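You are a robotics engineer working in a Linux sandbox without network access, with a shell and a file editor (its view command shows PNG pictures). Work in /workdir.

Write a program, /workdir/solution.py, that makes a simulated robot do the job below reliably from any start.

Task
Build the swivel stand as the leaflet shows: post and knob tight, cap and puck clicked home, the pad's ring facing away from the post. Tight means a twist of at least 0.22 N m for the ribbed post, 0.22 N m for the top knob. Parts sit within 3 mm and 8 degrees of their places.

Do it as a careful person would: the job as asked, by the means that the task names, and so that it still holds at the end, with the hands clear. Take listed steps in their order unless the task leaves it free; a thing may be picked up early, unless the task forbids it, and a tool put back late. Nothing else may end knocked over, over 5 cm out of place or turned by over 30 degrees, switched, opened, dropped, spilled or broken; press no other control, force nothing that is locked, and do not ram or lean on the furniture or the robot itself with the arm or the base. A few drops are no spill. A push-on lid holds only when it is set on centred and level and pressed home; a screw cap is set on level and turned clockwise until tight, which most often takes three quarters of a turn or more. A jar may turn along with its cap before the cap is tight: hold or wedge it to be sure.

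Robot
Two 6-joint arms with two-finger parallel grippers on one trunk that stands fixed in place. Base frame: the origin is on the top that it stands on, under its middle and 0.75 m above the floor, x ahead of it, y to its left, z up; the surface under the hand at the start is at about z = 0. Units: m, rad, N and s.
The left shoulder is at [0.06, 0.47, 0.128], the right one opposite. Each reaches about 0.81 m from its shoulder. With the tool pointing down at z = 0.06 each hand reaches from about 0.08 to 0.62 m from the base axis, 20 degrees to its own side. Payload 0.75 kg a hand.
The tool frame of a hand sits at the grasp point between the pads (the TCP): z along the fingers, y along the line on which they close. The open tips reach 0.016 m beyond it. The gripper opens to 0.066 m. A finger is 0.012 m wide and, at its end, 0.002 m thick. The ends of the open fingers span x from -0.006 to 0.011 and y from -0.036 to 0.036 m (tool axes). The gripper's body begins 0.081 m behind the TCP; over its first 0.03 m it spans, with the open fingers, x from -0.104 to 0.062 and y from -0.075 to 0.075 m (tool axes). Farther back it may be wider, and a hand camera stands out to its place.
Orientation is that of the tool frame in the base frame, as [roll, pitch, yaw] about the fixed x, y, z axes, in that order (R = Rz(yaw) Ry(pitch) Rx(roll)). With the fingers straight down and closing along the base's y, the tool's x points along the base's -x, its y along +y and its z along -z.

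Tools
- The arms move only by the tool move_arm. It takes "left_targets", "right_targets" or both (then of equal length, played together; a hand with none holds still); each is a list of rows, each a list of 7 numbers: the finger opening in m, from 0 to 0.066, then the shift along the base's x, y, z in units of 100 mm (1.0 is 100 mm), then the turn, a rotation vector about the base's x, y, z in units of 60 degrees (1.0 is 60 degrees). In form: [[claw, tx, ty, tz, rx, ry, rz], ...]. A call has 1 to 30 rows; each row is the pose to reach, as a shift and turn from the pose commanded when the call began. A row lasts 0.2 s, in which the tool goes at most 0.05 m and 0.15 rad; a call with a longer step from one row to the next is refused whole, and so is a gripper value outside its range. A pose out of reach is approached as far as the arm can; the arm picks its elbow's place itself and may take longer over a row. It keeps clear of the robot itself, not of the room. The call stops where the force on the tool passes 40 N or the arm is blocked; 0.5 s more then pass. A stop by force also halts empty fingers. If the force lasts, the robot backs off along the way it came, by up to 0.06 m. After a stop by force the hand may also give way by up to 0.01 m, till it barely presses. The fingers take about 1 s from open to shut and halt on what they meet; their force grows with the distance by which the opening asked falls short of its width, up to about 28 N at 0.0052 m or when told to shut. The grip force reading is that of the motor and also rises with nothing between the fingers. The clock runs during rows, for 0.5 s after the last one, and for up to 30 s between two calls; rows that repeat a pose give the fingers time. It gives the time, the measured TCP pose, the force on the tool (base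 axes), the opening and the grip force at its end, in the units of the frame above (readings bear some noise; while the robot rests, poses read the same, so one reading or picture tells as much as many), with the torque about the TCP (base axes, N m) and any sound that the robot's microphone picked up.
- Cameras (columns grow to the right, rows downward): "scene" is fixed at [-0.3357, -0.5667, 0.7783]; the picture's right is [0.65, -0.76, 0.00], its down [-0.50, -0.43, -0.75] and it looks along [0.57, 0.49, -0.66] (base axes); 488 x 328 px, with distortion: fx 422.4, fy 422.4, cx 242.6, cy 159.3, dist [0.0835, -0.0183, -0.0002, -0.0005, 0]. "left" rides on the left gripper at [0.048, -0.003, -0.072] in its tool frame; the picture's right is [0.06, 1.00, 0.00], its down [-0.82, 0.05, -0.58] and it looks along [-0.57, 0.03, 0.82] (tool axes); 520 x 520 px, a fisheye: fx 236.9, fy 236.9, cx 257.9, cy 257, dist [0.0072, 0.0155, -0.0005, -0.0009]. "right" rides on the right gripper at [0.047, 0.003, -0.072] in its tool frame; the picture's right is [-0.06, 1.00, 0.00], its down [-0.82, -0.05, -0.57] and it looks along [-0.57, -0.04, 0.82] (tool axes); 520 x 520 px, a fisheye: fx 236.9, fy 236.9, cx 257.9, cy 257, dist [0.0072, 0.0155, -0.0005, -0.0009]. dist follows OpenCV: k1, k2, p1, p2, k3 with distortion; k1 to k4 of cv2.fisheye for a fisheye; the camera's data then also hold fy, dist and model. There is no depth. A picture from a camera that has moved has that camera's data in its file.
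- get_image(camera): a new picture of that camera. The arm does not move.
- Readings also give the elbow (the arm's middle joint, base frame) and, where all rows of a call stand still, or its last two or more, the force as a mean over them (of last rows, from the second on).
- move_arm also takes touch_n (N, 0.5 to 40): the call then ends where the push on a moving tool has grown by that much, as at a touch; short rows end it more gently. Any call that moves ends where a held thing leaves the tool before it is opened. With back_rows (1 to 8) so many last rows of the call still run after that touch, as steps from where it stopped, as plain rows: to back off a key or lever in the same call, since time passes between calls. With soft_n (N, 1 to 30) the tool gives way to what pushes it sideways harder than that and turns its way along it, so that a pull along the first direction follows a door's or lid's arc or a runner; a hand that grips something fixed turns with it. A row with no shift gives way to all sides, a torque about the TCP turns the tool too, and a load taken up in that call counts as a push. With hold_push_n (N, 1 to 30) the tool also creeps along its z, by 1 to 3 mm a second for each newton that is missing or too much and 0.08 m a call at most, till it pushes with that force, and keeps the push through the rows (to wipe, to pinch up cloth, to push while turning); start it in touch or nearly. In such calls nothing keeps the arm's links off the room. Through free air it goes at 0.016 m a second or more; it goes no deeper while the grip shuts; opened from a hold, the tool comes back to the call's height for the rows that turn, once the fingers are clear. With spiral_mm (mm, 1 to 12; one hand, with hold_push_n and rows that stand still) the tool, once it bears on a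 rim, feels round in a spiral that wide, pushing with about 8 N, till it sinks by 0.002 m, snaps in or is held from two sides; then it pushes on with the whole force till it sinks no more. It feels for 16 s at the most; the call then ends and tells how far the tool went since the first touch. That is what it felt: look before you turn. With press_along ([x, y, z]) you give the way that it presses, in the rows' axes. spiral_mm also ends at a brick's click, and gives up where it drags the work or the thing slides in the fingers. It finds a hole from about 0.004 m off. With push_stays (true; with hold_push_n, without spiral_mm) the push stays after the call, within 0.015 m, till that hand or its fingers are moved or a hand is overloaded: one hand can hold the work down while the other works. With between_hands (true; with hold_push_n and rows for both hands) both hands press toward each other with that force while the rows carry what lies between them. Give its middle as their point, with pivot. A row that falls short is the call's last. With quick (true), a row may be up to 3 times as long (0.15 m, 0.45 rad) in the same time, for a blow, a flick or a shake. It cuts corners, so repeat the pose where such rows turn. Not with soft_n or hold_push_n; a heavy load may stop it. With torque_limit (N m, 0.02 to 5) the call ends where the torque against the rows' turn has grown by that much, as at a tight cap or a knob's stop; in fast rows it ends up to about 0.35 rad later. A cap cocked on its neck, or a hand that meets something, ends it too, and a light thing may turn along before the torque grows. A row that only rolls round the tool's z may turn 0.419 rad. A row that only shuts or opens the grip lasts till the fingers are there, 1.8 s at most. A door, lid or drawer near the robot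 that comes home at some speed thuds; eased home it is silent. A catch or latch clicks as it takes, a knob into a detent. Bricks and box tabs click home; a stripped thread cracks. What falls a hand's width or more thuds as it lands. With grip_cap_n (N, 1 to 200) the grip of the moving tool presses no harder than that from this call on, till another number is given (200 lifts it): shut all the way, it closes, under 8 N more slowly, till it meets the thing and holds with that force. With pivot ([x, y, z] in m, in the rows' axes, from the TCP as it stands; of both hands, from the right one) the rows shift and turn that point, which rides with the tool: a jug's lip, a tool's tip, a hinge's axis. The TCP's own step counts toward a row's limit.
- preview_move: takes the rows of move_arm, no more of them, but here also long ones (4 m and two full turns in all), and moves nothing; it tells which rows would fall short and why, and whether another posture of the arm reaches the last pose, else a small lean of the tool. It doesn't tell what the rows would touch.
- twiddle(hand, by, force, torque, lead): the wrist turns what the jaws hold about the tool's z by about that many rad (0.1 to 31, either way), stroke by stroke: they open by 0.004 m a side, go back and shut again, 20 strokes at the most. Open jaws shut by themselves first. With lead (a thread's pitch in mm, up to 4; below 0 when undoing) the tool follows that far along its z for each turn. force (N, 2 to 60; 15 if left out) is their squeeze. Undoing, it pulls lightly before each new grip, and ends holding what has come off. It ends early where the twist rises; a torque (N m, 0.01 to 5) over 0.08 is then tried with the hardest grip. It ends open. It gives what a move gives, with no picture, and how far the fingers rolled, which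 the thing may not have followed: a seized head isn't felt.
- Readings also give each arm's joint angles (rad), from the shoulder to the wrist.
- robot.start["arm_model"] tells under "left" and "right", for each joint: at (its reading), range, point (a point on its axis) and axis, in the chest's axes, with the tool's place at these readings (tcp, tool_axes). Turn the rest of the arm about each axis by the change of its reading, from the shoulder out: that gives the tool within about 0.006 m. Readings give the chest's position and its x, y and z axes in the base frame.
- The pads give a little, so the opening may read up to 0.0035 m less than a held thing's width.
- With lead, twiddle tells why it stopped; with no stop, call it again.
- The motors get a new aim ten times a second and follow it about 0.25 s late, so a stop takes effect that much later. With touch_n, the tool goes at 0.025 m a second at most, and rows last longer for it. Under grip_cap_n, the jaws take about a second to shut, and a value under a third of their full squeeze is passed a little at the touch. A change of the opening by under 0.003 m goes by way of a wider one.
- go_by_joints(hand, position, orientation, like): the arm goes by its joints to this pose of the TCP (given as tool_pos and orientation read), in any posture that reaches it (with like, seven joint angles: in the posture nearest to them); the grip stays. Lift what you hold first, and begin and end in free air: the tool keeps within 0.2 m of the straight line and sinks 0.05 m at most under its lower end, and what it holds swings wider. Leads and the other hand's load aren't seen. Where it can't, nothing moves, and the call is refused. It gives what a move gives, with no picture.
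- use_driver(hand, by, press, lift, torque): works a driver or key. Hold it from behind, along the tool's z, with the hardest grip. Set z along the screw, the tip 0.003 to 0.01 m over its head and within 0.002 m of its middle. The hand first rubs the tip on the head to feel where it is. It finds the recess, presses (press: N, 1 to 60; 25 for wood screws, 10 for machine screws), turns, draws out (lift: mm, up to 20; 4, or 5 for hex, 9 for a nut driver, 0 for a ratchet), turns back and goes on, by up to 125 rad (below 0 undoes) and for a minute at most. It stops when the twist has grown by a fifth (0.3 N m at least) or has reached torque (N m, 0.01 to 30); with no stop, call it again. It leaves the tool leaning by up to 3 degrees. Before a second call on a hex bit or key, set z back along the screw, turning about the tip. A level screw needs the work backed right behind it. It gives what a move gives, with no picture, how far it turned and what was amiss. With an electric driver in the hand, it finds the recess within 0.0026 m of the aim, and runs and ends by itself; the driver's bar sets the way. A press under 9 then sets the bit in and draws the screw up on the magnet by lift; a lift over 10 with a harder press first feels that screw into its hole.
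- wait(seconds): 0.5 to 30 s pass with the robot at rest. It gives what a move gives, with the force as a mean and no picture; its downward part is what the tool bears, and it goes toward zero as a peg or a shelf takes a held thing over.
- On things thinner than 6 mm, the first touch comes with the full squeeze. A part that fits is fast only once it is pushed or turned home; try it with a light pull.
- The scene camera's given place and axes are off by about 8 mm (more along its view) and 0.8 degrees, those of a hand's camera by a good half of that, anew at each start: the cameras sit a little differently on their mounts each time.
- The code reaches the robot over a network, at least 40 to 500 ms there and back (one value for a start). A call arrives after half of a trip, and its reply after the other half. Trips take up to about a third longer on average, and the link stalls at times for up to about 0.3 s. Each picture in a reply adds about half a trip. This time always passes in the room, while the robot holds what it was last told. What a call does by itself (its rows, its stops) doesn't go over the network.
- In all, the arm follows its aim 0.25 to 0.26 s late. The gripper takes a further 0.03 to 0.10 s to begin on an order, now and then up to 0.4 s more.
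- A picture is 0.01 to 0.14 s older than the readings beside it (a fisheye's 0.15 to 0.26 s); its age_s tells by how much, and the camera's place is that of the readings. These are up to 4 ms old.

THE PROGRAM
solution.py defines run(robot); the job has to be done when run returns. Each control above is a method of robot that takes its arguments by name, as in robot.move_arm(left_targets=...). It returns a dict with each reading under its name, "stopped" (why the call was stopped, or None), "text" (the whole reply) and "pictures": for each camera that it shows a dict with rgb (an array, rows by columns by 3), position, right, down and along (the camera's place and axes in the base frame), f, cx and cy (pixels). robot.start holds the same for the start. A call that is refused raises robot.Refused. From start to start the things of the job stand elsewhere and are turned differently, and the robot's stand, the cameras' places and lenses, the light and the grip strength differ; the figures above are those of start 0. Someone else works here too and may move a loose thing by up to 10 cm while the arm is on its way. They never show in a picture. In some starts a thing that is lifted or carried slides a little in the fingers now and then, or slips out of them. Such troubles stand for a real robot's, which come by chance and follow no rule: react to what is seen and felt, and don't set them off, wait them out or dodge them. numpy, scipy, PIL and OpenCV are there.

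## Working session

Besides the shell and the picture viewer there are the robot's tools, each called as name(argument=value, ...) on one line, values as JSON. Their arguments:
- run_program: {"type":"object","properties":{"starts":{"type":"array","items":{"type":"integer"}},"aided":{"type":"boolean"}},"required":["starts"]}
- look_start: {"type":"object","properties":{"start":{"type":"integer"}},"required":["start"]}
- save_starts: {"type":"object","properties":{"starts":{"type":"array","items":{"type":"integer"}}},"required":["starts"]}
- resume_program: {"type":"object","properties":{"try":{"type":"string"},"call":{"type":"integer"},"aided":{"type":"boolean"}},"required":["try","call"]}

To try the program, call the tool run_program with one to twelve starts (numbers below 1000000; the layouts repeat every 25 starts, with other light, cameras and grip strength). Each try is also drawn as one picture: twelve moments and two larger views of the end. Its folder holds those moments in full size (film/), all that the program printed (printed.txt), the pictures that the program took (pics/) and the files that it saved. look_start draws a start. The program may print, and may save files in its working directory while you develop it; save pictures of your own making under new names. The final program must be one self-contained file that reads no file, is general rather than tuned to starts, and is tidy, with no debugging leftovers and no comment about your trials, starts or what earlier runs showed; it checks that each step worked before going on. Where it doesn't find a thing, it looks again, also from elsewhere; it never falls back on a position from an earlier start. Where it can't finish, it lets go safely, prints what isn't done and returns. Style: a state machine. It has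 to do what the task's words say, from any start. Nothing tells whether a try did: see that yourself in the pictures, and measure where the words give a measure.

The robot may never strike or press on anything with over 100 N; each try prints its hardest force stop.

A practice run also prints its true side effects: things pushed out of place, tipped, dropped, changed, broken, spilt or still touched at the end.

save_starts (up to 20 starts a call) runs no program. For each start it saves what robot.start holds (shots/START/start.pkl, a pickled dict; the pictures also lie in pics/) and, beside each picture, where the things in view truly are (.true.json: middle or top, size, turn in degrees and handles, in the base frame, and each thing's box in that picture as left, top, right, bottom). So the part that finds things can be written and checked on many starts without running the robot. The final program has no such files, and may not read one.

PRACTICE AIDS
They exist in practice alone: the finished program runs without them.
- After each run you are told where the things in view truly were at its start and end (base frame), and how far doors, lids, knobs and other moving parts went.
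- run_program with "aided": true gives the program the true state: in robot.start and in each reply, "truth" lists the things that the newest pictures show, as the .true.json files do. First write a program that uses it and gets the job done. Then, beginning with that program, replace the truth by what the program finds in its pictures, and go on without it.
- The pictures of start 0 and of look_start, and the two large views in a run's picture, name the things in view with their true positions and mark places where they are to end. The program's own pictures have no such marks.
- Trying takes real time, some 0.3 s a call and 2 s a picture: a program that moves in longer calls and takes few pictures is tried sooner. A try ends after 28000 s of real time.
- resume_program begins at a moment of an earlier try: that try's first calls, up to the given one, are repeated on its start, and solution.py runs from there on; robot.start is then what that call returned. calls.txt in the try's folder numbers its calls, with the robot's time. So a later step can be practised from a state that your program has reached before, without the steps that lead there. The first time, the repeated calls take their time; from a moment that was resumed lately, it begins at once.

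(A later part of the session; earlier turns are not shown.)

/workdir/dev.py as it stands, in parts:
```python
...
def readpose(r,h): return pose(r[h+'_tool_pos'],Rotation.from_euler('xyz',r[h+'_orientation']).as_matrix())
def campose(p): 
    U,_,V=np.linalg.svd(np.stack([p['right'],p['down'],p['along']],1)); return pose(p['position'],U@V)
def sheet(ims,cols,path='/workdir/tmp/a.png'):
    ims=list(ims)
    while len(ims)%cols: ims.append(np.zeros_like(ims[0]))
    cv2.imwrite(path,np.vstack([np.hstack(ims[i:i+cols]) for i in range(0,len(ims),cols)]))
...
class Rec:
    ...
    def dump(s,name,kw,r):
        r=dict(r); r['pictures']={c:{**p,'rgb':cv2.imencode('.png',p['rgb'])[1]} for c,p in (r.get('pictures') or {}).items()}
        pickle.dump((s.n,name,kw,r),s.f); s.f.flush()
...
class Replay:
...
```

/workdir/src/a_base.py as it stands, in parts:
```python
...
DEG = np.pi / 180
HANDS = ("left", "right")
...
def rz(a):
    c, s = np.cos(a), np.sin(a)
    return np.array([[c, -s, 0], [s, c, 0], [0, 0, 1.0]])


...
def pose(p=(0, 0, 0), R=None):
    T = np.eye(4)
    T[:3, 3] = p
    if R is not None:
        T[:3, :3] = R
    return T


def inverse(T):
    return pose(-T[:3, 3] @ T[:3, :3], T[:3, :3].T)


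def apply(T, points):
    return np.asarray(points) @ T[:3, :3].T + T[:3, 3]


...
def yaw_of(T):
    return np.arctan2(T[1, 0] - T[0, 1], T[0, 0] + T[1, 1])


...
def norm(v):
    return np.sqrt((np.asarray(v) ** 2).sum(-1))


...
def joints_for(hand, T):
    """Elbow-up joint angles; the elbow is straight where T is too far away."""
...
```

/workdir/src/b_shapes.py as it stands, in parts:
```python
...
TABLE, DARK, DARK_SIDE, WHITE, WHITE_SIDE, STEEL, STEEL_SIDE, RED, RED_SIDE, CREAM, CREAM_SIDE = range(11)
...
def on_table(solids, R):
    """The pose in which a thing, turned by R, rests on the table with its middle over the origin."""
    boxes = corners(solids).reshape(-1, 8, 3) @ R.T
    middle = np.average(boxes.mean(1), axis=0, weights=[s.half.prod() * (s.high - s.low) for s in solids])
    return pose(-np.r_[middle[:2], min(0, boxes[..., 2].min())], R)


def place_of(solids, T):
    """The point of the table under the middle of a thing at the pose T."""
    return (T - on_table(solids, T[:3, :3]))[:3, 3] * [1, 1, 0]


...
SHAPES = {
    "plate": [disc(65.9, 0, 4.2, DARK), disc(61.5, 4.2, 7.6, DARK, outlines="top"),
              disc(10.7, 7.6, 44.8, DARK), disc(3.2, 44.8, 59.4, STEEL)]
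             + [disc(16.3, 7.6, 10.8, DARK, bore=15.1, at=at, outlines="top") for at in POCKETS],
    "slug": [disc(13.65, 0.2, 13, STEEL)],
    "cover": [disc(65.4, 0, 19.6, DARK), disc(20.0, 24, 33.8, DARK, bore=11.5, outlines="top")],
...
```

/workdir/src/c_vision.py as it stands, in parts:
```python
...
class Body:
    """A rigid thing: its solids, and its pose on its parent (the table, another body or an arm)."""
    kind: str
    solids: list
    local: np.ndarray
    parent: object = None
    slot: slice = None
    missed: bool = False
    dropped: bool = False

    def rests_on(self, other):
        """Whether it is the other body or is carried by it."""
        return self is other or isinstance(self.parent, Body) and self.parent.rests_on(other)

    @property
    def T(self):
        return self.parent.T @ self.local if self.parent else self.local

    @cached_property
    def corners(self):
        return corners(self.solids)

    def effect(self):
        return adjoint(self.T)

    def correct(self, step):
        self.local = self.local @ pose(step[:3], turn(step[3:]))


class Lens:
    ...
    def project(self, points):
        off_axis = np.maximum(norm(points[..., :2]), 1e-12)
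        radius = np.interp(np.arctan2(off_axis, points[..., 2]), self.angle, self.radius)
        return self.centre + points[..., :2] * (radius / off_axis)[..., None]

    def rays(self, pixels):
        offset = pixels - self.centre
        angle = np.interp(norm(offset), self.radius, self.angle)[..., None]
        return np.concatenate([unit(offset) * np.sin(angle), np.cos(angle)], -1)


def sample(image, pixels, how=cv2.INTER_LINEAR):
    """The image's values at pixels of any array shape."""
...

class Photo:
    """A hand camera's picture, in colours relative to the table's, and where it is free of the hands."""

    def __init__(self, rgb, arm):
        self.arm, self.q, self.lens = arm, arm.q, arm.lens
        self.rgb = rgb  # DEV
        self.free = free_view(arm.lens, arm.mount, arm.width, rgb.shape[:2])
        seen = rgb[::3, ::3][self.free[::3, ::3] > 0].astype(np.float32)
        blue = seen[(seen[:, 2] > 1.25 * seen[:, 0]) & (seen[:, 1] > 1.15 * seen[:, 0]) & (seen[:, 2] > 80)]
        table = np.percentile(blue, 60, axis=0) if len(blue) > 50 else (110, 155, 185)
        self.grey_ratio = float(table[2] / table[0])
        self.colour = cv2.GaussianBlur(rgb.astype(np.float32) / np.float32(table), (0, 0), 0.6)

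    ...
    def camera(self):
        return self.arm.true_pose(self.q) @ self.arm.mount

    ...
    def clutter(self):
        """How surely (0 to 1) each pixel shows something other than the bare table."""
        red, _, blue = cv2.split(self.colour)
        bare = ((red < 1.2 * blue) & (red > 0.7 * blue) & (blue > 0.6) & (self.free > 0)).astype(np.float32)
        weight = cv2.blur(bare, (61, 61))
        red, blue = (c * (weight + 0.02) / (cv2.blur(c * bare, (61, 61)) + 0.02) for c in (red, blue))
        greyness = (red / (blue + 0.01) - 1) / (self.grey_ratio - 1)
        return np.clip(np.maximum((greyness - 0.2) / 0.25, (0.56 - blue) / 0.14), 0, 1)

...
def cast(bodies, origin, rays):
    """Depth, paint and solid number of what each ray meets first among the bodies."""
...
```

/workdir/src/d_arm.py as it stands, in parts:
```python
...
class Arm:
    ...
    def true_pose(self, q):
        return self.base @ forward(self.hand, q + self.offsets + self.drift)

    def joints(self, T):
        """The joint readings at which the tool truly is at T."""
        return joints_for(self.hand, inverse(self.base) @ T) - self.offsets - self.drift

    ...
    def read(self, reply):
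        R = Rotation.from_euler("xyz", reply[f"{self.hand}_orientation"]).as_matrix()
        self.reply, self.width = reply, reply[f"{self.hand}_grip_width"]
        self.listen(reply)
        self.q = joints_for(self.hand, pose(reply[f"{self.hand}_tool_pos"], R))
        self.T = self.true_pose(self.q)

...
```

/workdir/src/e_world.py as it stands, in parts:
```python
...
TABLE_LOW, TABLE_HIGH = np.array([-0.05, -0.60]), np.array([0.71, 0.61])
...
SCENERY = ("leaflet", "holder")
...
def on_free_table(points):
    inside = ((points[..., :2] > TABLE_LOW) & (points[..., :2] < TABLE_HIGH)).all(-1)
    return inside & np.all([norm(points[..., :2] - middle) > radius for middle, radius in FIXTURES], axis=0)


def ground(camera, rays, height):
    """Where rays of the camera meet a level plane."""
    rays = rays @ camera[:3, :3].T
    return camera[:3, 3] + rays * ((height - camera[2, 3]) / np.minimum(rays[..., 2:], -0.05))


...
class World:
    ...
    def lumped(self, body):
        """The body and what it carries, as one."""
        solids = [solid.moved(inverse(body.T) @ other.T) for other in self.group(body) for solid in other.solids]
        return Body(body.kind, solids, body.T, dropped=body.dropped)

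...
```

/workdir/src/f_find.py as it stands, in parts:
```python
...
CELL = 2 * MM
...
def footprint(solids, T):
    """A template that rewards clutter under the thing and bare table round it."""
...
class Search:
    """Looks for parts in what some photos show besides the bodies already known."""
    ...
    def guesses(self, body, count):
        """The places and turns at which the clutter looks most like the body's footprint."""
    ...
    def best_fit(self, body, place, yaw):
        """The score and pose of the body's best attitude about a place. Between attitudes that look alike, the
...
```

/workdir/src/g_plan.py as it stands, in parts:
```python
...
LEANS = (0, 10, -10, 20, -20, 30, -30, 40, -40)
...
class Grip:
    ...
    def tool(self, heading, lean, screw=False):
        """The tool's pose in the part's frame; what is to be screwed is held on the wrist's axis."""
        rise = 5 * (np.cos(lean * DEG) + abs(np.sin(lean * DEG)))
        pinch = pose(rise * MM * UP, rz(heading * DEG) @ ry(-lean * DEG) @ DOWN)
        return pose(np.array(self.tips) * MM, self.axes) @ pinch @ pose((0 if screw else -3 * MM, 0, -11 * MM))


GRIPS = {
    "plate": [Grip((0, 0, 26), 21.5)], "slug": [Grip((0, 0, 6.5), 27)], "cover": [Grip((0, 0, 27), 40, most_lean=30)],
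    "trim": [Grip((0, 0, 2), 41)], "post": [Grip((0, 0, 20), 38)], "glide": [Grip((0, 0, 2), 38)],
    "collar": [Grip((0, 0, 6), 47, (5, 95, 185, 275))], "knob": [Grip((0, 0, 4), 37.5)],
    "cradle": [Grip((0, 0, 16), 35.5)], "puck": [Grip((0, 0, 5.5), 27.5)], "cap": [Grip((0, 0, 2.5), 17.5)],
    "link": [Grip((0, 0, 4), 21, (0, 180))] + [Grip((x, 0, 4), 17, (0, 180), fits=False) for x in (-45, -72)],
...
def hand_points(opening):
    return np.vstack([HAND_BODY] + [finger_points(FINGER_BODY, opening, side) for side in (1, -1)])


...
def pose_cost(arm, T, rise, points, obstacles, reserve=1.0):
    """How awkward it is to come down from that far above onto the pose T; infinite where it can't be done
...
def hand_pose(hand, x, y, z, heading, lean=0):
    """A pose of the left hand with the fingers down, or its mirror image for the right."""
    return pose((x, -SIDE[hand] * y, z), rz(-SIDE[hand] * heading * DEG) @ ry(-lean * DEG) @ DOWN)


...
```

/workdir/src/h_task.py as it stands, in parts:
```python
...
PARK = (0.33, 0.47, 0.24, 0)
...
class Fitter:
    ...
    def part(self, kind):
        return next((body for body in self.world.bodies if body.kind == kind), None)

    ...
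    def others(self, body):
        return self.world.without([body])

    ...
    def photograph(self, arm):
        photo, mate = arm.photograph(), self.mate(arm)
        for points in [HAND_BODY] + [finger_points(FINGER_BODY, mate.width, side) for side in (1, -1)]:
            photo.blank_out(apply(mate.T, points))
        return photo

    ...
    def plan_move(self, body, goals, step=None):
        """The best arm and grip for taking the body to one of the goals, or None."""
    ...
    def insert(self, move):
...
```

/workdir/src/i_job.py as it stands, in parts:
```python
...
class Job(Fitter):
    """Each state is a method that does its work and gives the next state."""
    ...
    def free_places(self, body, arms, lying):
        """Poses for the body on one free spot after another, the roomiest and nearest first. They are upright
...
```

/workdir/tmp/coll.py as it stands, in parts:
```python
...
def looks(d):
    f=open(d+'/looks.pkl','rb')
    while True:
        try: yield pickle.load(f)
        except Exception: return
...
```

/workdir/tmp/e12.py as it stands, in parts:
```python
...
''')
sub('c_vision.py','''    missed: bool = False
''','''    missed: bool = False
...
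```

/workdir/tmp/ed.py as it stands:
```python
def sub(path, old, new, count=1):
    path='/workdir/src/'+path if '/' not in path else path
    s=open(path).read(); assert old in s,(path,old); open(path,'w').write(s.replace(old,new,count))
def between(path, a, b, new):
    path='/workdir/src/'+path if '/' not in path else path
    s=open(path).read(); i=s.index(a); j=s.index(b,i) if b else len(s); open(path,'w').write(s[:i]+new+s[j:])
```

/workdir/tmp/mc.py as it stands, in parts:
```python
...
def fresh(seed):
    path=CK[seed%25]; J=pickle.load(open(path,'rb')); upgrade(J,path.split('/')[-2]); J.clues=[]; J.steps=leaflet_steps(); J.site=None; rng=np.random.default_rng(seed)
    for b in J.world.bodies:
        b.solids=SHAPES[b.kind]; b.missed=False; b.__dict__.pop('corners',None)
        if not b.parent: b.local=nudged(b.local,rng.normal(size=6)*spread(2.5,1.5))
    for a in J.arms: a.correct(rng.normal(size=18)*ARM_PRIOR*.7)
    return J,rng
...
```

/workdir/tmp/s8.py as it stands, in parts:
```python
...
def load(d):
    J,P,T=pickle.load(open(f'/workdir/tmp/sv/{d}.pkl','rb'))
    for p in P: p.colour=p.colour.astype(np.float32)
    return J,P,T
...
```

```bash
cd /workdir && export OPENBLAS_NUM_THREADS=1 && cat > tmp/x6.py <<'E'
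import sys; sys.path.insert(0,'/workdir/tmp')
from mc import *
J,rng=fresh(7); b=J.part('link'); print(b.T[:3,3],yaw_of(b.T)/DEG,J.part('pad').T[:3,3]); J.site=np.array([.21,-.01,0])
b.local=pose((.35,-.3295,0),rz(-89*DEG)); J.part('holder').local=pose((.405,-.343,0),rz(-np.pi/2))
J.world.bodies=[x for x in J.world.bodies if x.kind in('link','pad','holder','leaflet','cap','puck','plate')]; a=J.arms[1]
for g in GRIPS['link']:
    for h in g.headings: print(g.tips,h,np.array([pose_cost(a,b.T@g.tool(h,l),.04,hand_points(g.opening),J.others(b)) for l in sorted(LEANS)]),a.joints(b.T@g.tool(h,0)))
for pl in J.free_places(b,J.arms,b.T): print(len(pl),pl and place_of(b.solids,pl[0]),bool(J.plan_move(b,pl)))
J=pickle.load(open('tmp/mc_157.pkl','rb')); b=J.part('collar');a=J.arms[1]; g=GRIPS['collar'][0]
for h in g.headings: print(g.tips,h,np.array([pose_cost(a,b.T@g.tool(h,l),.04,hand_points(g.opening),J.others(b)) for l in sorted(LEANS)]),a.joints(b.T@g.tool(h,0)))
for pl in J.free_places(b,J.arms,b.T): print(len(pl),pl and place_of(b.solids,pl[0]),bool(J.plan_move(b,pl)))
E
python tmp/x6.py
```

```text
[ 0.35 -0.33  0.  ] -90.43802948593135 [ 0.41 -0.34  0.01]
(0, 0, 4) 0 [inf inf inf inf inf inf inf inf inf] [ 0.46  0.16  2.14 -0.03  0.87  1.96]
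(0, 0, 4) 180 [inf inf inf inf inf inf inf inf inf] [ 0.47  0.17  2.13 -0.03  0.87 -1.17]
(-45, 0, 4) 0 [ inf  inf  inf  inf  inf  inf  inf 1.73 1.19] [ 0.57  0.22  2.05 -0.03  0.89  2.07]
(-45, 0, 4) 180 [0.64 2.62  inf  inf  inf  inf  inf  inf  inf] [ 0.59  0.23  2.04 -0.03  0.9  -1.05]
(-72, 0, 4) 0 [ inf  inf  inf  inf  inf 1.63 1.67 1.06 1.1 ] [ 0.63  0.26  1.99 -0.03  0.91  2.14]
(-72, 0, 4) 180 [1.26 0.55 0.8   inf  inf  inf  inf  inf  inf] [ 0.65  0.27  1.98 -0.03  0.92 -0.99]
24 [ 0.24 -0.25  0.  ] True
24 [ 0.17 -0.24  0.  ] True
24 [ 0.35 -0.18  0.  ] True
24 [ 0.3  -0.22  0.  ] True
24 [ 0.53 -0.47  0.  ] True
24 [ 0.11 -0.22  0.  ] True
24 [ 0.32 -0.47  0.  ] True
24 [ 0.52 -0.4   0.  ] True
(0, 0, 6) 5 [inf inf inf inf inf inf inf inf inf] [ 0.92 -0.47  2.79  0.04  0.84  0.77]
(0, 0, 6) 95 [inf inf inf inf inf inf inf inf inf] [ 0.95 -0.47  2.79  0.04  0.84 -0.77]
(0, 0, 6) 185 [inf inf inf inf inf inf inf inf inf] [ 0.95 -0.49  2.8   0.04  0.85 -2.34]
(0, 0, 6) 275 [inf inf inf inf inf inf inf inf inf] [ 0.92 -0.49  2.8   0.04  0.85  2.34]
24 [ 0.24 -0.28  0.  ] False
24 [ 0.32 -0.47  0.  ] False
24 [ 0.53 -0.47  0.  ] False
24 [0.12 0.19 0.  ] False
24 [0.39 0.13 0.  ] False
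24 [ 0.52 -0.4   0.  ] False
24 [0.17 0.24 0.  ] False
24 [0.37 0.2  0.  ] False
```

```bash
cd /workdir && cat > tmp/pics.py <<'E'
import sys,glob,cv2,numpy as np,os
d,a,b=sys.argv[1],int(sys.argv[2]),int(sys.argv[3]); k=int((sys.argv+[1])[4])
F=sorted((int(os.path.basename(f).split('_')[0]),f) for f in glob.glob(f'runs/{d}/pics/*.png')); F=[x for x in F if a<=x[0]<=b][::k]; ims=[]
for n,f in F:
    im=cv2.resize((255*(cv2.imread(f)[440:40:-1,460:60:-1]/255.)**.7).astype(np.uint8),(240,240),interpolation=cv2.INTER_AREA); cv2.putText(im,os.path.basename(f)[:-7],(3,15),0,.5,(0,0,255)); ims.append(im)
while len(ims)%5: ims.append(0*im)
cv2.imwrite('tmp/a.png',np.vstack([np.hstack(ims[i:i+5]) for i in range(0,len(ims),5)]))
E
python tmp/pics.py 025_start132 800 1011 3
```

```text
(no output)
```

View /workdir/tmp/a.png

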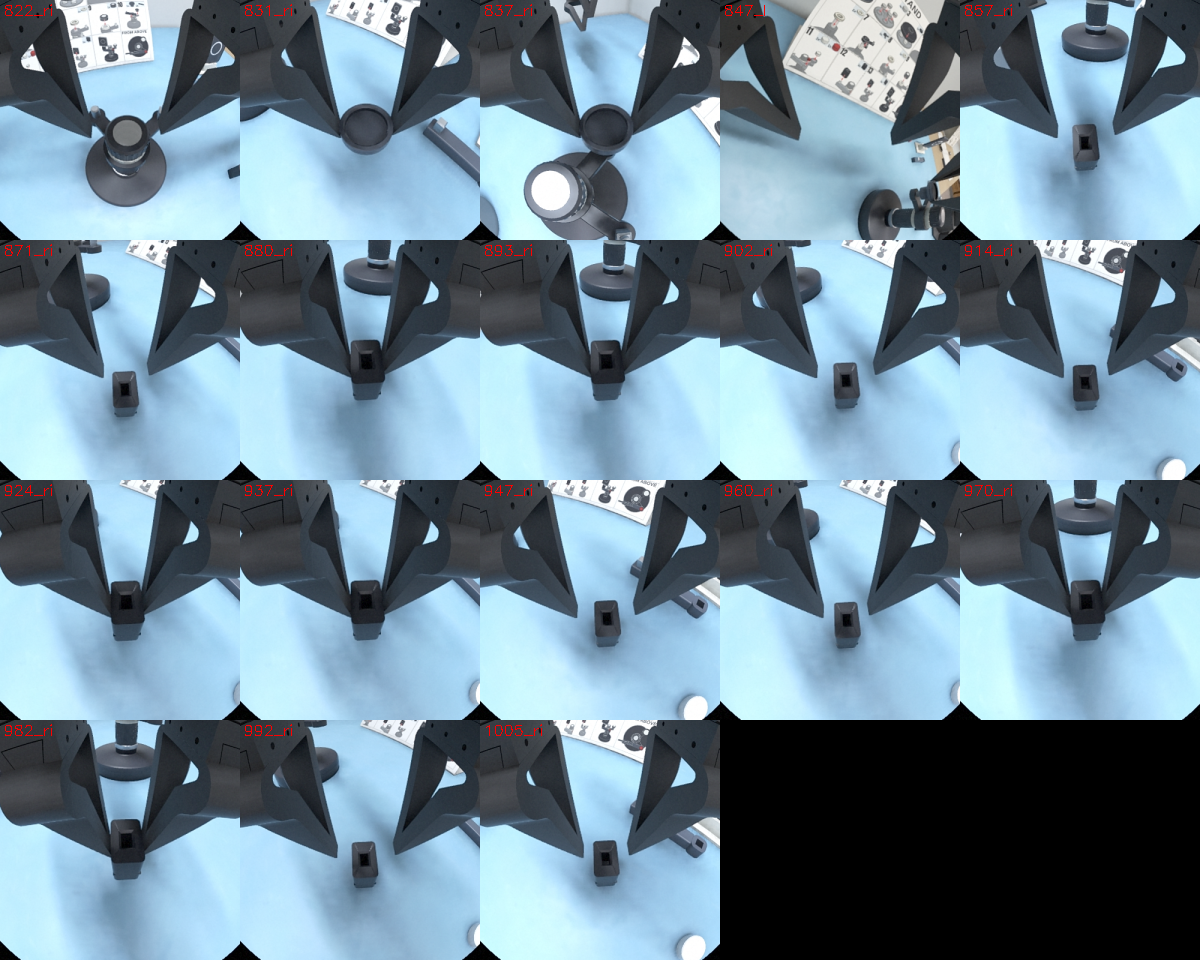

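save_starts(starts=[132])

```text
shots/132: start.pkl, pics/000_scene.true.json, pics/000_right.true.json, pics/000_left.true.json
```

```bash
cd /workdir && export OPENBLAS_NUM_THREADS=1 && cat runs/025_start132/pics/008_left.json | tr -d ' \n' | cut -c1-600; echo; cat > tmp/x7.py <<'E'
import sys; sys.path.insert(0,'/workdir')
from dev import *
import dev,json
dev.checkpoint=lambda *a: None
class Pics:
    Refused=KeyError
    def __init__(s,d):
        s.start=pickle.load(open(f'shots/{d.split("start")[1]}/start.pkl','rb')); s.n=0; s.truth=None
        s.F=sorted((int(os.path.basename(f).split('_')[0]),f) for f in glob.glob(f'runs/{d}/pics/*.png'))[3:]
        s.given={h:inverse(readpose(s.start,h))@campose(s.start['pictures'][h]) for h in HANDS}
    def go(s,J,n=None):
        s.n,s.f=next(x for x in s.F if x[0]>(s.n if n is None else n-1)); a=J.arms['right' in s.f]
        a.q=joints_for(a.hand,campose(json.load(open(s.f[:-3]+'json')))@inverse(s.given[a.hand])); a.T=a.true_pose(a.q); return a
    def get_image(s,camera): return {'pictures':{camera:{'rgb':cv2.imread(s.f)[...,::-1].copy()}}}
def survey(d):
    R=Pics(d); J=Job(R); J.travel=lambda *a: R.go(J); J.park=lambda a: setattr(a,'T',hand_pose(a.hand,*PARK)); J.survey(); del J.travel,J.park
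    return J,R
if __name__=='__main__':
    J,R=survey(sys.argv[1])
    for b in J.world.bodies: print(b.kind,b.missed,(b.T[:2,3]*1e3).round(),round(yaw_of(b.T)/DEG),end='; ')
    b=J.part('link'); print(bool(J.plan_move(b,[b.T])))
E
python tmp/x7.py 025_start132
```

```text
{"position":[0.2776,0.0769,0.2674],"right":[0.7255,0.6882,0.003],"down":[0.5677,-0.6009,0.5628],"along":[0.3891,-0.4066,-0.8266],"f":236.9,"cx":257.9,"cy":257.0,"fy":236.9,"dist":[0.0072,0.0155,-0.0005,-0.0009],"model":"fisheye","age_s":0.245}

[]    search [('plate', 0.89), ('cover', 0.96), ('slug', 0.94), ('slug', 0.94), ('slug', 0.76), ('slug', 0.86), ('trim', 0.9), ('glide', 0.85), ('glide', 0.85), ('puck', 0.91), ('cap', 0.94), ('knob', 0.91)]
[]    search [('leaflet', 0.77), ('holder', 0.88)]
[]    search [('plate', 0.9), ('cover', 1.0), ('collar', 0.9), ('link', 0.61)]
[]    search [('slug', 0.94), ('slug', 0.95), ('slug', 0.88), ('slug', 0.85), ('trim', 0.95), ('glide', 0.92), ('glide', 0.89), ('puck', 0.9), ('cap', 0.95), ('knob', 0.91), ('post', 0.87), ('cradle', 0.85), ('socket', 0.95)]
leaflet False [578.  22.] -2; holder False [ 406. -347.] -91; plate False [281. -12.] 0; cover False [258. 403.] -33; collar False [ 139. -354.] -2; link False [160. 428.] -91; slug False [435. 137.] 4; slug False [403. -57.] -4; slug False [179. 148.] 0; slug False [481. 269.] 0; trim False [434.  71.] 3; glide False [89. 23.] 0; glide False [265. 148.] 14; puck False [ 248. -384.] 1; cap False [ 430. -239.] 0; knob False [ 348. -145.] 0; post False [390. 236.] -4; cradle False [ 277. -210.] 19; socket False [ 242. -126.] 106; pad False [ 406. -347.] -90; False
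```

```bash
cd /workdir && export OPENBLAS_NUM_THREADS=1 && cat > tmp/x8.py <<'E'
import sys; sys.path.insert(0,'/workdir/tmp')
from x7 import *
dev.note=lambda *a: None
J,R=survey(sys.argv[1]); W=J.world
S=Search([b for b in W.bodies if b.kind in SCENERY+('pad',)],J.overview); b=W.lumped(J.part('link'))
for p,y in S.guesses(b,14): print(p,y/DEG,S.best_fit(b,p,y)[0],cv2.filter2D(S.low,-1,footprint(b.solids,on_table(b.solids,rz(y))))[tuple(((p[:2]-TABLE_LOW)/CELL).round().astype(int))])
cv2.imwrite('tmp/a.png',cv2.resize((127*(1-S.low[::-1,::-1])).astype(np.uint8),None,fx=1.5,fy=1.5))
E
python tmp/x8.py 025_start132
```

```text
[0.16 0.48 0.  ] 90.0 0.6481119035446247 0.54538757
[ 0.15 -0.36  0.  ] 132.0 0.6040266885787541 0.5152652
[ 0.16 -0.33  0.  ] 29.999999999999996 0.5156984264038599 0.512072
[0.14 0.41 0.  ] 48.0 0.5480201458385958 0.49239275
[ 0.65 -0.58  0.  ] 0.0 0.3361445388120694 0.432303
[0.13 0.54 0.  ] 132.0 0.4376877637159221 0.46642107
[ 0.17 -0.37  0.  ] 126.0 0.5484509695438992 0.44045216
[0.16 0.46 0.  ] 84.0 0.5678619722596069 0.439161
[ 0.63 -0.57  0.  ] 0.0 0.22106590049697317 0.43831664
[0.   0.58 0.  ] 168.0 0.2744008923436836 0.38175485
[ 0.5  -0.57  0.  ] 0.0 0.19816442941082327 0.43229768
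[ 0.26 -0.57  0.  ] 174.0 0.21357052365077764 0.42841434
[ 0.16 -0.46  0.  ] 90.0 0.5379517936487838 0.42556745
[0.13 0.4  0.  ] 42.0 0.5696107412627084 0.4245134
```

View /workdir/tmp/a.png

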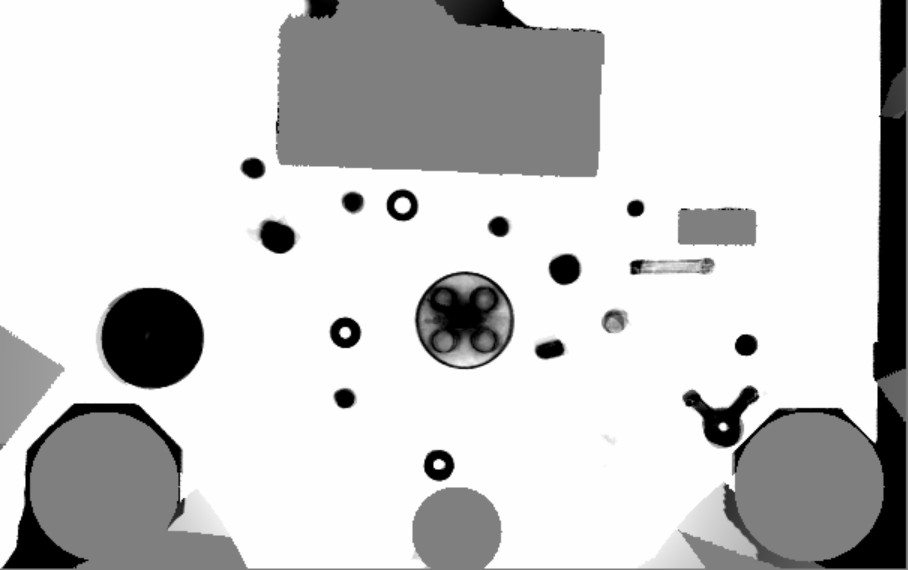

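```bash
cd /workdir && export OPENBLAS_NUM_THREADS=1 && cat > tmp/x9.py <<'E'
import sys; sys.path.insert(0,'/workdir/tmp')
from x7 import *
dev.note=lambda *a: None
J,R=survey(sys.argv[1]); W=J.world; ims=[]; cl=[]
for a in J.arms: a.robot=None
pickle.dump(J,open('tmp/J132.pkl','wb'))
for p in sorted(J.overview,key=lambda p:norm(p.camera[:2,3]-(.33,-.2)))[:3]:
    def at(x): u=p.lens.project(apply(inverse(p.camera),np.array([x]))); return sample(p.colour,u)[0],sample(p.clutter,u)[0],sample(p.rgb,u)[0]
    print(p.arm.hand,round(p.grey_ratio,2),'link',*at((.351,-.285,.015)),'table',*at((.32,-.285,0)),'knob',*at((.348,-.145,.02)))
    ims.append(cv2.resize(p.rgb[::-1,::-1,::-1],(400,400))); cl.append(cv2.resize(cv2.cvtColor((255*(1-p.clutter[::-1,::-1])).astype(np.uint8),cv2.COLOR_GRAY2BGR),(400,400)))
sheet(ims+cl,3)
E
python tmp/x9.py 025_start132; ls tmp/sv
```

```text
right 1.58 link [0.59 0.49 0.52] 0.83450836 [ 95 108 131] table [0.94 0.96 1.  ] 0.0 [150 210 253] knob [1.58 1.16 1.  ] 1.0 [254 255 255]
right 1.64 link [0.75 0.59 0.6 ] 0.60443956 [116 127 153] table [1.07 1.04 1.  ] 0.0 [166 223 254] knob [1.64 1.18 1.  ] 1.0 [254 254 255]
right 1.66 link [0.64 0.52 0.54] 0.4584576 [ 97 111 136] table [0.18 0.2  0.22] 0.9904972 [13 29 42] knob [1.5  1.11 1.  ] 1.0 [229 237 253]
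021_start0.pkl
021_start1.pkl
021_start13.pkl
021_start2.pkl
021_start3.pkl
021_start4.pkl
021_start6.pkl
021_start7.pkl
022_start105.pkl
022_start108.pkl
022_start109.pkl
022_start110.pkl
022_start111.pkl
022_start112.pkl
022_start114.pkl
022_start115.pkl
022_start116.pkl
022_start117.pkl
shape_cap.pk
shape_collar.pk
shape_cover.pk
shape_cradle.pk
shape_glide.pk
shape_holder.pk
shape_knob.pk
shape_leaflet.pk
shape_link.pk
shape_pad.pk
shape_plate.pk
shape_post.pk
shape_puck.pk
shape_slug.pk
shape_socket.pk
shape_trim.pk
```

View /workdir/tmp/a.png

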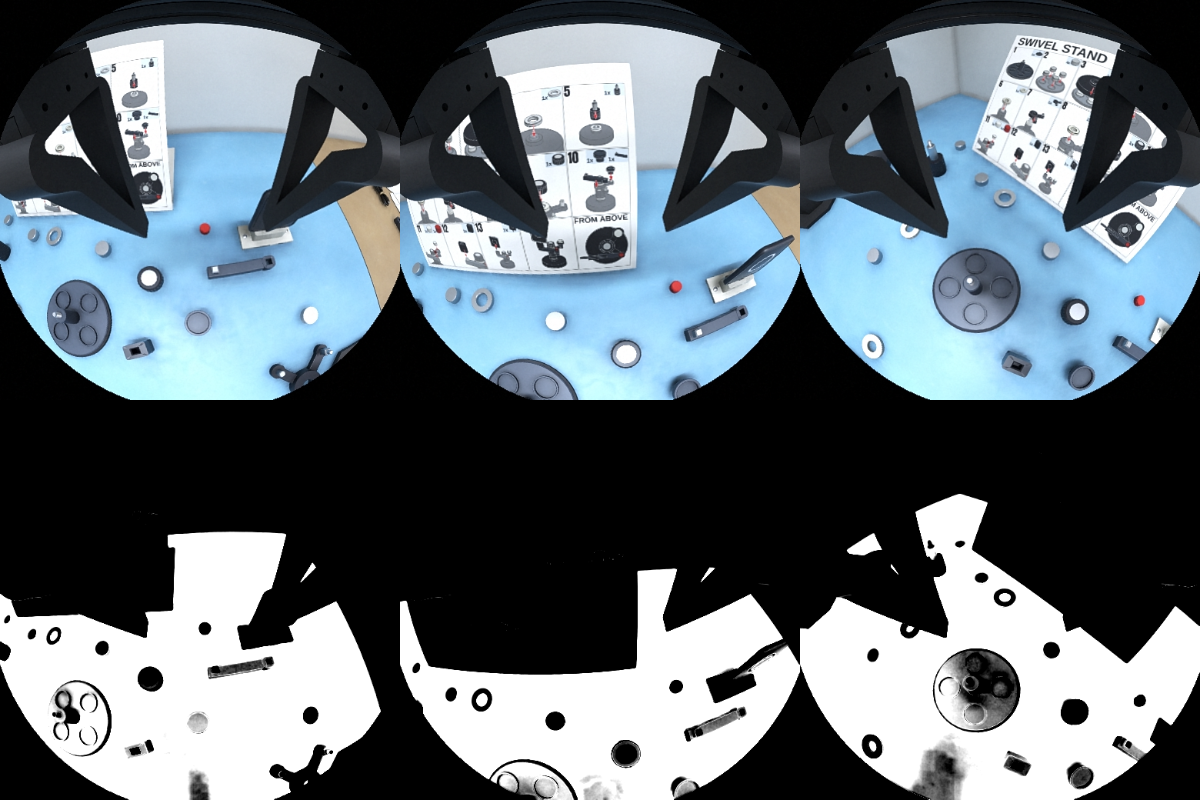

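save_starts(starts=[900,901,902,903,904,905,906,907,908,909,910,911,912,913,914,915,916,917,918,919])

```text
shots/900: start.pkl, pics/000_scene.true.json, pics/000_right.true.json, pics/000_left.true.json
shots/901: start.pkl, pics/000_scene.true.json, pics/000_right.true.json, pics/000_left.true.json
shots/902: start.pkl, pics/000_scene.true.json, pics/000_right.true.json, pics/000_left.true.json
shots/903: start.pkl, pics/000_scene.true.json, pics/000_right.true.json, pics/000_left.true.json
shots/904: start.pkl, pics/000_scene.true.json, pics/000_right.true.json, pics/000_left.true.json
shots/905: start.pkl, pics/000_scene.true.json, pics/000_right.true.json, pics/000_left.true.json
shots/906: start.pkl, pics/000_scene.true.json, pics/000_right.true.json, pics/000_left.true.json
shots/907: start.pkl, pics/000_scene.true.json, pics/000_right.true.json, pics/000_left.true.json
shots/908: start.pkl, pics/000_scene.true.json, pics/000_right.true.json, pics/000_left.true.json
shots/909: start.pkl, pics/000_scene.true.json, pics/000_right.true.json, pics/000_left.true.json
shots/910: start.pkl, pics/000_scene.true.json, pics/000_right.true.json, pics/000_left.true.json
shots/911: start.pkl, pics/000_scene.true.json, pics/000_right.true.json, pics/000_left.true.json
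shots/912: start.pkl, pics/000_scene.true.json, pics/000_right.true.json, pics/000_left.true.json
shots/913: start.pkl, pics/000_scene.true.json, pics/000_right.true.json, pics/000_left.true.json
shots/914: start.pkl, pics/000_scene.true.json, pics/000_right.true.json, pics/000_left.true.json
shots/915: start.pkl, pics/000_scene.true.json, pics/000_right.true.json, pics/000_left.true.json
shots/916: start.pkl, pics/000_scene.true.json, pics/000_right.true.json, pics/000_left.true.json
shots/917: start.pkl, pics/000_scene.true.json, pics/000_right.true.json, pics/000_left.true.json
shots/918: start.pkl, pics/000_scene.true.json, pics/000_right.true.json, pics/000_left.true.json
shots/919: start.pkl, pics/000_scene.true.json, pics/000_right.true.json, pics/000_left.true.json
```

save_starts(starts=[920,921,922,923,924,925,926,927,928,929,930,931,932,933,934,935,936,937,938,939])

```text
shots/920: start.pkl, pics/000_scene.true.json, pics/000_right.true.json, pics/000_left.true.json
shots/921: start.pkl, pics/000_scene.true.json, pics/000_right.true.json, pics/000_left.true.json
shots/922: start.pkl, pics/000_scene.true.json, pics/000_right.true.json, pics/000_left.true.json
shots/923: start.pkl, pics/000_scene.true.json, pics/000_right.true.json, pics/000_left.true.json
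shots/924: start.pkl, pics/000_scene.true.json, pics/000_right.true.json, pics/000_left.true.json
shots/925: start.pkl, pics/000_scene.true.json, pics/000_right.true.json, pics/000_left.true.json
shots/926: start.pkl, pics/000_scene.true.json, pics/000_right.true.json, pics/000_left.true.json
shots/927: start.pkl, pics/000_scene.true.json, pics/000_right.true.json, pics/000_left.true.json
shots/928: start.pkl, pics/000_scene.true.json, pics/000_right.true.json, pics/000_left.true.json
shots/929: start.pkl, pics/000_scene.true.json, pics/000_right.true.json, pics/000_left.true.json
shots/930: start.pkl, pics/000_scene.true.json, pics/000_right.true.json, pics/000_left.true.json
shots/931: start.pkl, pics/000_scene.true.json, pics/000_right.true.json, pics/000_left.true.json
shots/932: start.pkl, pics/000_scene.true.json, pics/000_right.true.json, pics/000_left.true.json
shots/933: start.pkl, pics/000_scene.true.json, pics/000_right.true.json, pics/000_left.true.json
shots/934: start.pkl, pics/000_scene.true.json, pics/000_right.true.json, pics/000_left.true.json
shots/935: start.pkl, pics/000_scene.true.json, pics/000_right.true.json, pics/000_left.true.json
shots/936: start.pkl, pics/000_scene.true.json, pics/000_right.true.json, pics/000_left.true.json
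shots/937: start.pkl, pics/000_scene.true.json, pics/000_right.true.json, pics/000_left.true.json
shots/938: start.pkl, pics/000_scene.true.json, pics/000_right.true.json, pics/000_left.true.json
shots/939: start.pkl, pics/000_scene.true.json, pics/000_right.true.json, pics/000_left.true.json
```

```bash
cd /workdir && export OPENBLAS_NUM_THREADS=1 && cat > tmp/y1.py <<'E'
import sys; sys.path.insert(0,'/workdir')
from dev import *
O=[]
for f in glob.glob('shots/*/pics/000_[lr]*.png')+glob.glob('runs/02[235]_*/pics/000_[lr]*.png'):
    im=cv2.imread(f); s=im[40:200,130:390,::-1].reshape(-1,3).astype(float); b=s[(s[:,2]>1.25*s[:,0])&(s[:,1]>1.15*s[:,0])&(s[:,2]>80)]
    t=np.percentile(b,60,axis=0); O.append((t,len(b)/len(s),f.split('/')[1].split('start')[-1]+f.split('_')[-1][0],im))
T=np.array([o[0] for o in O]); print(len(T)); print(np.percentile(np.c_[T,T[:,2]/T[:,0],T[:,1]/T[:,0],[o[1] for o in O]],[0,5,25,50,75,95,100],axis=0))
pick=list(np.argsort(-T[:,1])[:6])+list(np.argsort(T[:,1])[:3])+list(np.argsort(T[:,2]/T[:,0])[[0,1,2,-1,-2,-3]]); ims=[]
for i in pick:
    im=cv2.resize(O[i][3][::-1,::-1],(240,240),interpolation=cv2.INTER_AREA); cv2.putText(im,O[i][2]+str(T[i].astype(int)),(2,14),0,.5,(0,255,255)); ims.append(im)
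sheet(ims,5); print([o[0] for o in O if o[2]=='132r'])
E
python tmp/y1.py
```

```text
180
[[ 77.   102.   112.     1.28   1.2    0.11]
 [ 98.95 135.85 152.95   1.35   1.24   0.73]
 [113.   152.   176.5    1.45   1.29   0.77]
 [126.   167.   192.5    1.52   1.33   0.85]
 [140.   182.25 206.75   1.61   1.37   0.89]
 [171.   211.05 235.     1.71   1.43   0.94]
 [184.   232.   255.     1.93   1.52   0.97]]
[array([174., 232., 255.]), array([174., 232., 255.])]
```

View /workdir/tmp/a.png

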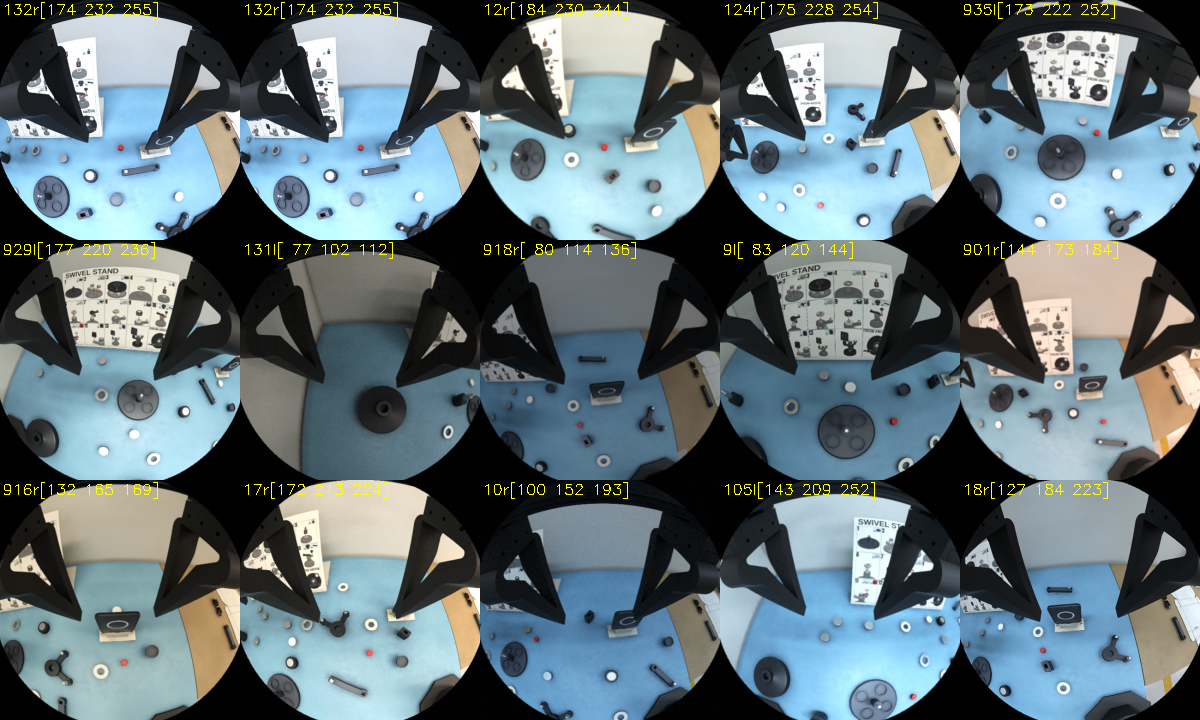

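```bash
cd /workdir && export OPENBLAS_NUM_THREADS=1 && cp src/c_vision.py tmp/c_vision_old.py && cat > tmp/e16.py <<'E'
import sys; sys.path.insert(0,'/workdir/tmp')
from ed import *
between('c_vision.py','        seen = rgb[::3','    @property\n    def camera','''        self.colour = cv2.GaussianBlur(against_table(rgb.astype(np.float32), self.free), (0, 0), 0.6)

''')
sub('c_vision.py','''class Photo:''','''def against_table(rgb, free):
    """Colours relative to that of the table, which is the bluest large thing in view whatever the colour cast.
    Blue that is cut off by glare is restored from the green."""
    seen = rgb[::3, ::3][free[::3, ::3] > 0] + 1
    seen = seen[seen[:, 1] >= 0.45 * np.percentile(seen[:, 1], 90)]
    hue = seen[:, 1] / seen[:, 0]
    table = seen[hue >= 0.89 * np.percentile(hue, 88)]
    uncut = table[table[:, 2] <= max(245, table[:, 2].min())]
    restored = np.maximum(rgb[..., 2], rgb[..., 1] * np.median(uncut[:, 2] / uncut[:, 1]))
    rgb[..., 2] = np.where(rgb[..., 2] > 245, restored, rgb[..., 2])
    return rgb / (np.percentile(table[:, 1], 60) * np.median(uncut / uncut[:, 1:2], axis=0))


class Photo:''')
sub('c_vision.py','''        greyness = (red / (blue + 0.01) - 1) / (self.grey_ratio - 1)
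        return np.clip(np.maximum((greyness - 0.2) / 0.25, (0.56 - blue) / 0.14), 0, 1)''','''        return np.clip(np.maximum((red / (blue + 0.01) - 1.1) / 0.13, (0.56 - blue) / 0.14), 0, 1)''')
E
python tmp/e16.py; cat > tmp/y2.py <<'E'
# labelled photos from recorded runs -> tmp/lab/*.pkl
import sys; sys.path.insert(0,'/workdir')
from dev import *
from multiprocessing import Pool
def label(rgb,lens,cam,B,free):
    px=np.indices((260,260))[::-1].reshape(2,-1).T*2.; r=lens.rays(px); d,p,n=cast(B,cam[:3,3],r@cam[:3,:3].T); g=ground(cam,r,0)
    scen=sum(len(b.solids) for b in B if b.kind in SCENERY)
    p=np.where(np.isfinite(d),np.where((n<=scen)|(d>.4),99,p),np.where(on_free_table(g)&(norm(g-cam[:3,3])<.4)&(g[:,0]>.19)&(g[:,0]<.46)&(abs(g[:,1])<.52),0,99)).reshape(260,260).astype(np.uint8)
    p[free[::2,::2]==0]=99; k=np.ones((3,3),np.uint8); p[cv2.erode(p,k)!=cv2.dilate(p,k)]=99
    return p
def run(d):
    R=Replay(d); J=Job(R); f=open(d+'/looks.pkl','rb'); L=[]; out=[]
    while True:
        try: L.append(pickle.load(f))
        except Exception: break
    ns=[n for n,nm,*_ in R.L if nm=='get_image']
    for n,x in list(zip(ns,L[16:32]))[::2]+[(x[0],x) for x in L[32::25]]:
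        a=J.arms[R.L[n][2]['camera']=='right']; k=max(j for j in range(n) if R.L[j][1]!='get_image')
        for b in J.arms: b.read(R.L[k][3])
        R.n=n-1; p=J.photograph(a); out.append((a.hand,n,p.rgb,p.free,label(p.rgb,a.lens,x[1],[Body(k,SHAPES[k],T) for k,T,*_ in x[2]],p.free)))
    pickle.dump(out,open(f'tmp/lab/{d.split("start")[1]}.pkl','wb'))
os.makedirs('tmp/lab',exist_ok=True); Pool(2).map(run,glob.glob('runs/02[23]_*'),1)
J=pickle.load(open('tmp/J132.pkl','rb')); J.part('link').local=pose((.351,-.333,0),rz(-np.pi/2))
pickle.dump([(p.arm.hand,0,p.rgb,p.free,label(p.rgb,p.lens,p.camera,J.world.bodies,p.free)) for p in J.overview],open('tmp/lab/132.pkl','wb'))
E
time python tmp/y2.py; cat > tmp/y3.py <<'E'
import sys; sys.path.insert(0,'/workdir')
from dev import *
import dev, collections
OLD=dict(vars(dev)); exec(open('tmp/c_vision_old.py').read(),OLD)
class A: q=lens=mount=width=None
def photo(ns,rgb,free): ns['free_view']=lambda *a: free; return ns['Photo'](rgb,A)
if __name__=='__main__':
  for gain in ((1,1,1),(1.08,1,.92),(1.1,1.17,1.24)):
    for name,ns in (('old',OLD),('new',vars(dev))):
        S=collections.defaultdict(lambda:np.zeros((2,6))); M=[]
        for f in glob.glob('tmp/lab/*.pkl'):
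            for h,n,rgb,free,lab in pickle.load(open(f,'rb')):
                p=photo(ns,np.clip(rgb*np.array(gain),0,255).astype(np.uint8),free); c=p.clutter[::2,::2]
                for i,k in enumerate((0,DARK,DARK_SIDE,WHITE,STEEL,RED)): S[f[8:-4]+h[0]][:,i]+=c[lab==k].sum(),(lab==k).sum()
                if (lab==0).sum()>2000: M.append(np.median(p.colour[::2,::2][lab==0],0))
        K=list(S); V=np.array([np.where(S[k][1]>30,S[k][0]/(S[k][1]+1e-9),np.nan) for k in K]); V[:,0]=1-V[:,0]; M=np.array(M)
        print(gain,name,'mean',np.nanmean(V,0)*100,'worst',np.nanmin(V,0),[K[i] for i in np.nanargmin(V,0)],'g',np.percentile(M[:,1],[0,2,50,100]),'r/b',np.percentile(M[:,0]/M[:,2],[0,50,100]))
E
time python tmp/y3.py
```

```text
(1, 1, 1) old mean [ 99.67  96.2   99.36  99.35  99.82 100.  ] worst [0.99 0.57 0.92 0.72 0.95 1.  ] ['117l', '132r', '132r', '123r', '101r', '123r'] g [0.58 0.81 0.98 1.2 ] r/b [0.93 1.   1.09]
(1, 1, 1) new mean [ 99.62  98.72  99.55  99.22  99.73 100.  ] worst [0.98 0.89 0.97 0.72 0.95 1.  ] ['104l', '132l', '100r', '123r', '101r', '123r'] g [0.57 0.78 0.98 1.19] r/b [0.95 1.   1.09]
(1.08, 1, 0.92) old mean [ 99.16  99.22  99.49  99.35  99.86 100.  ] worst [0.8  0.76 0.97 0.72 0.96 1.  ] ['111r', '132r', '118r', '123r', '101r', '123r'] g [0.72 0.8  1.   1.63] r/b [0.94 1.01 1.48]
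(1.08, 1, 0.92) new mean [ 99.59  98.17  99.51  99.34  99.83 100.  ] worst [0.98 0.68 0.97 0.72 0.95 1.  ] ['104l', '132r', '132r', '123r', '101r', '123r'] g [0.57 0.78 0.98 1.19] r/b [0.94 1.   1.16]
(1.1, 1.17, 1.24) old mean [ 99.61  89.02  98.39  99.08  99.18 100.  ] worst [0.97 0.27 0.62 0.72 0.91 1.  ] ['132r', '132r', '132r', '123r', '105l', '123r'] g [0.59 0.82 0.99 1.2 ] r/b [0.82 1.   1.14]
(1.1, 1.17, 1.24) new mean [ 99.56  99.24  99.6   99.35  99.83 100.  ] worst [0.98 0.87 0.97 0.72 0.95 1.  ] ['117l', '132r', '100r', '123r', '101r', '123r'] g [0.57 0.78 0.98 1.19] r/b [0.96 1.01 1.16]
real	0m18.765s
user	0m30.161s
sys	0m4.313s

real	0m31.039s
user	0m25.835s
sys	0m5.026s
```

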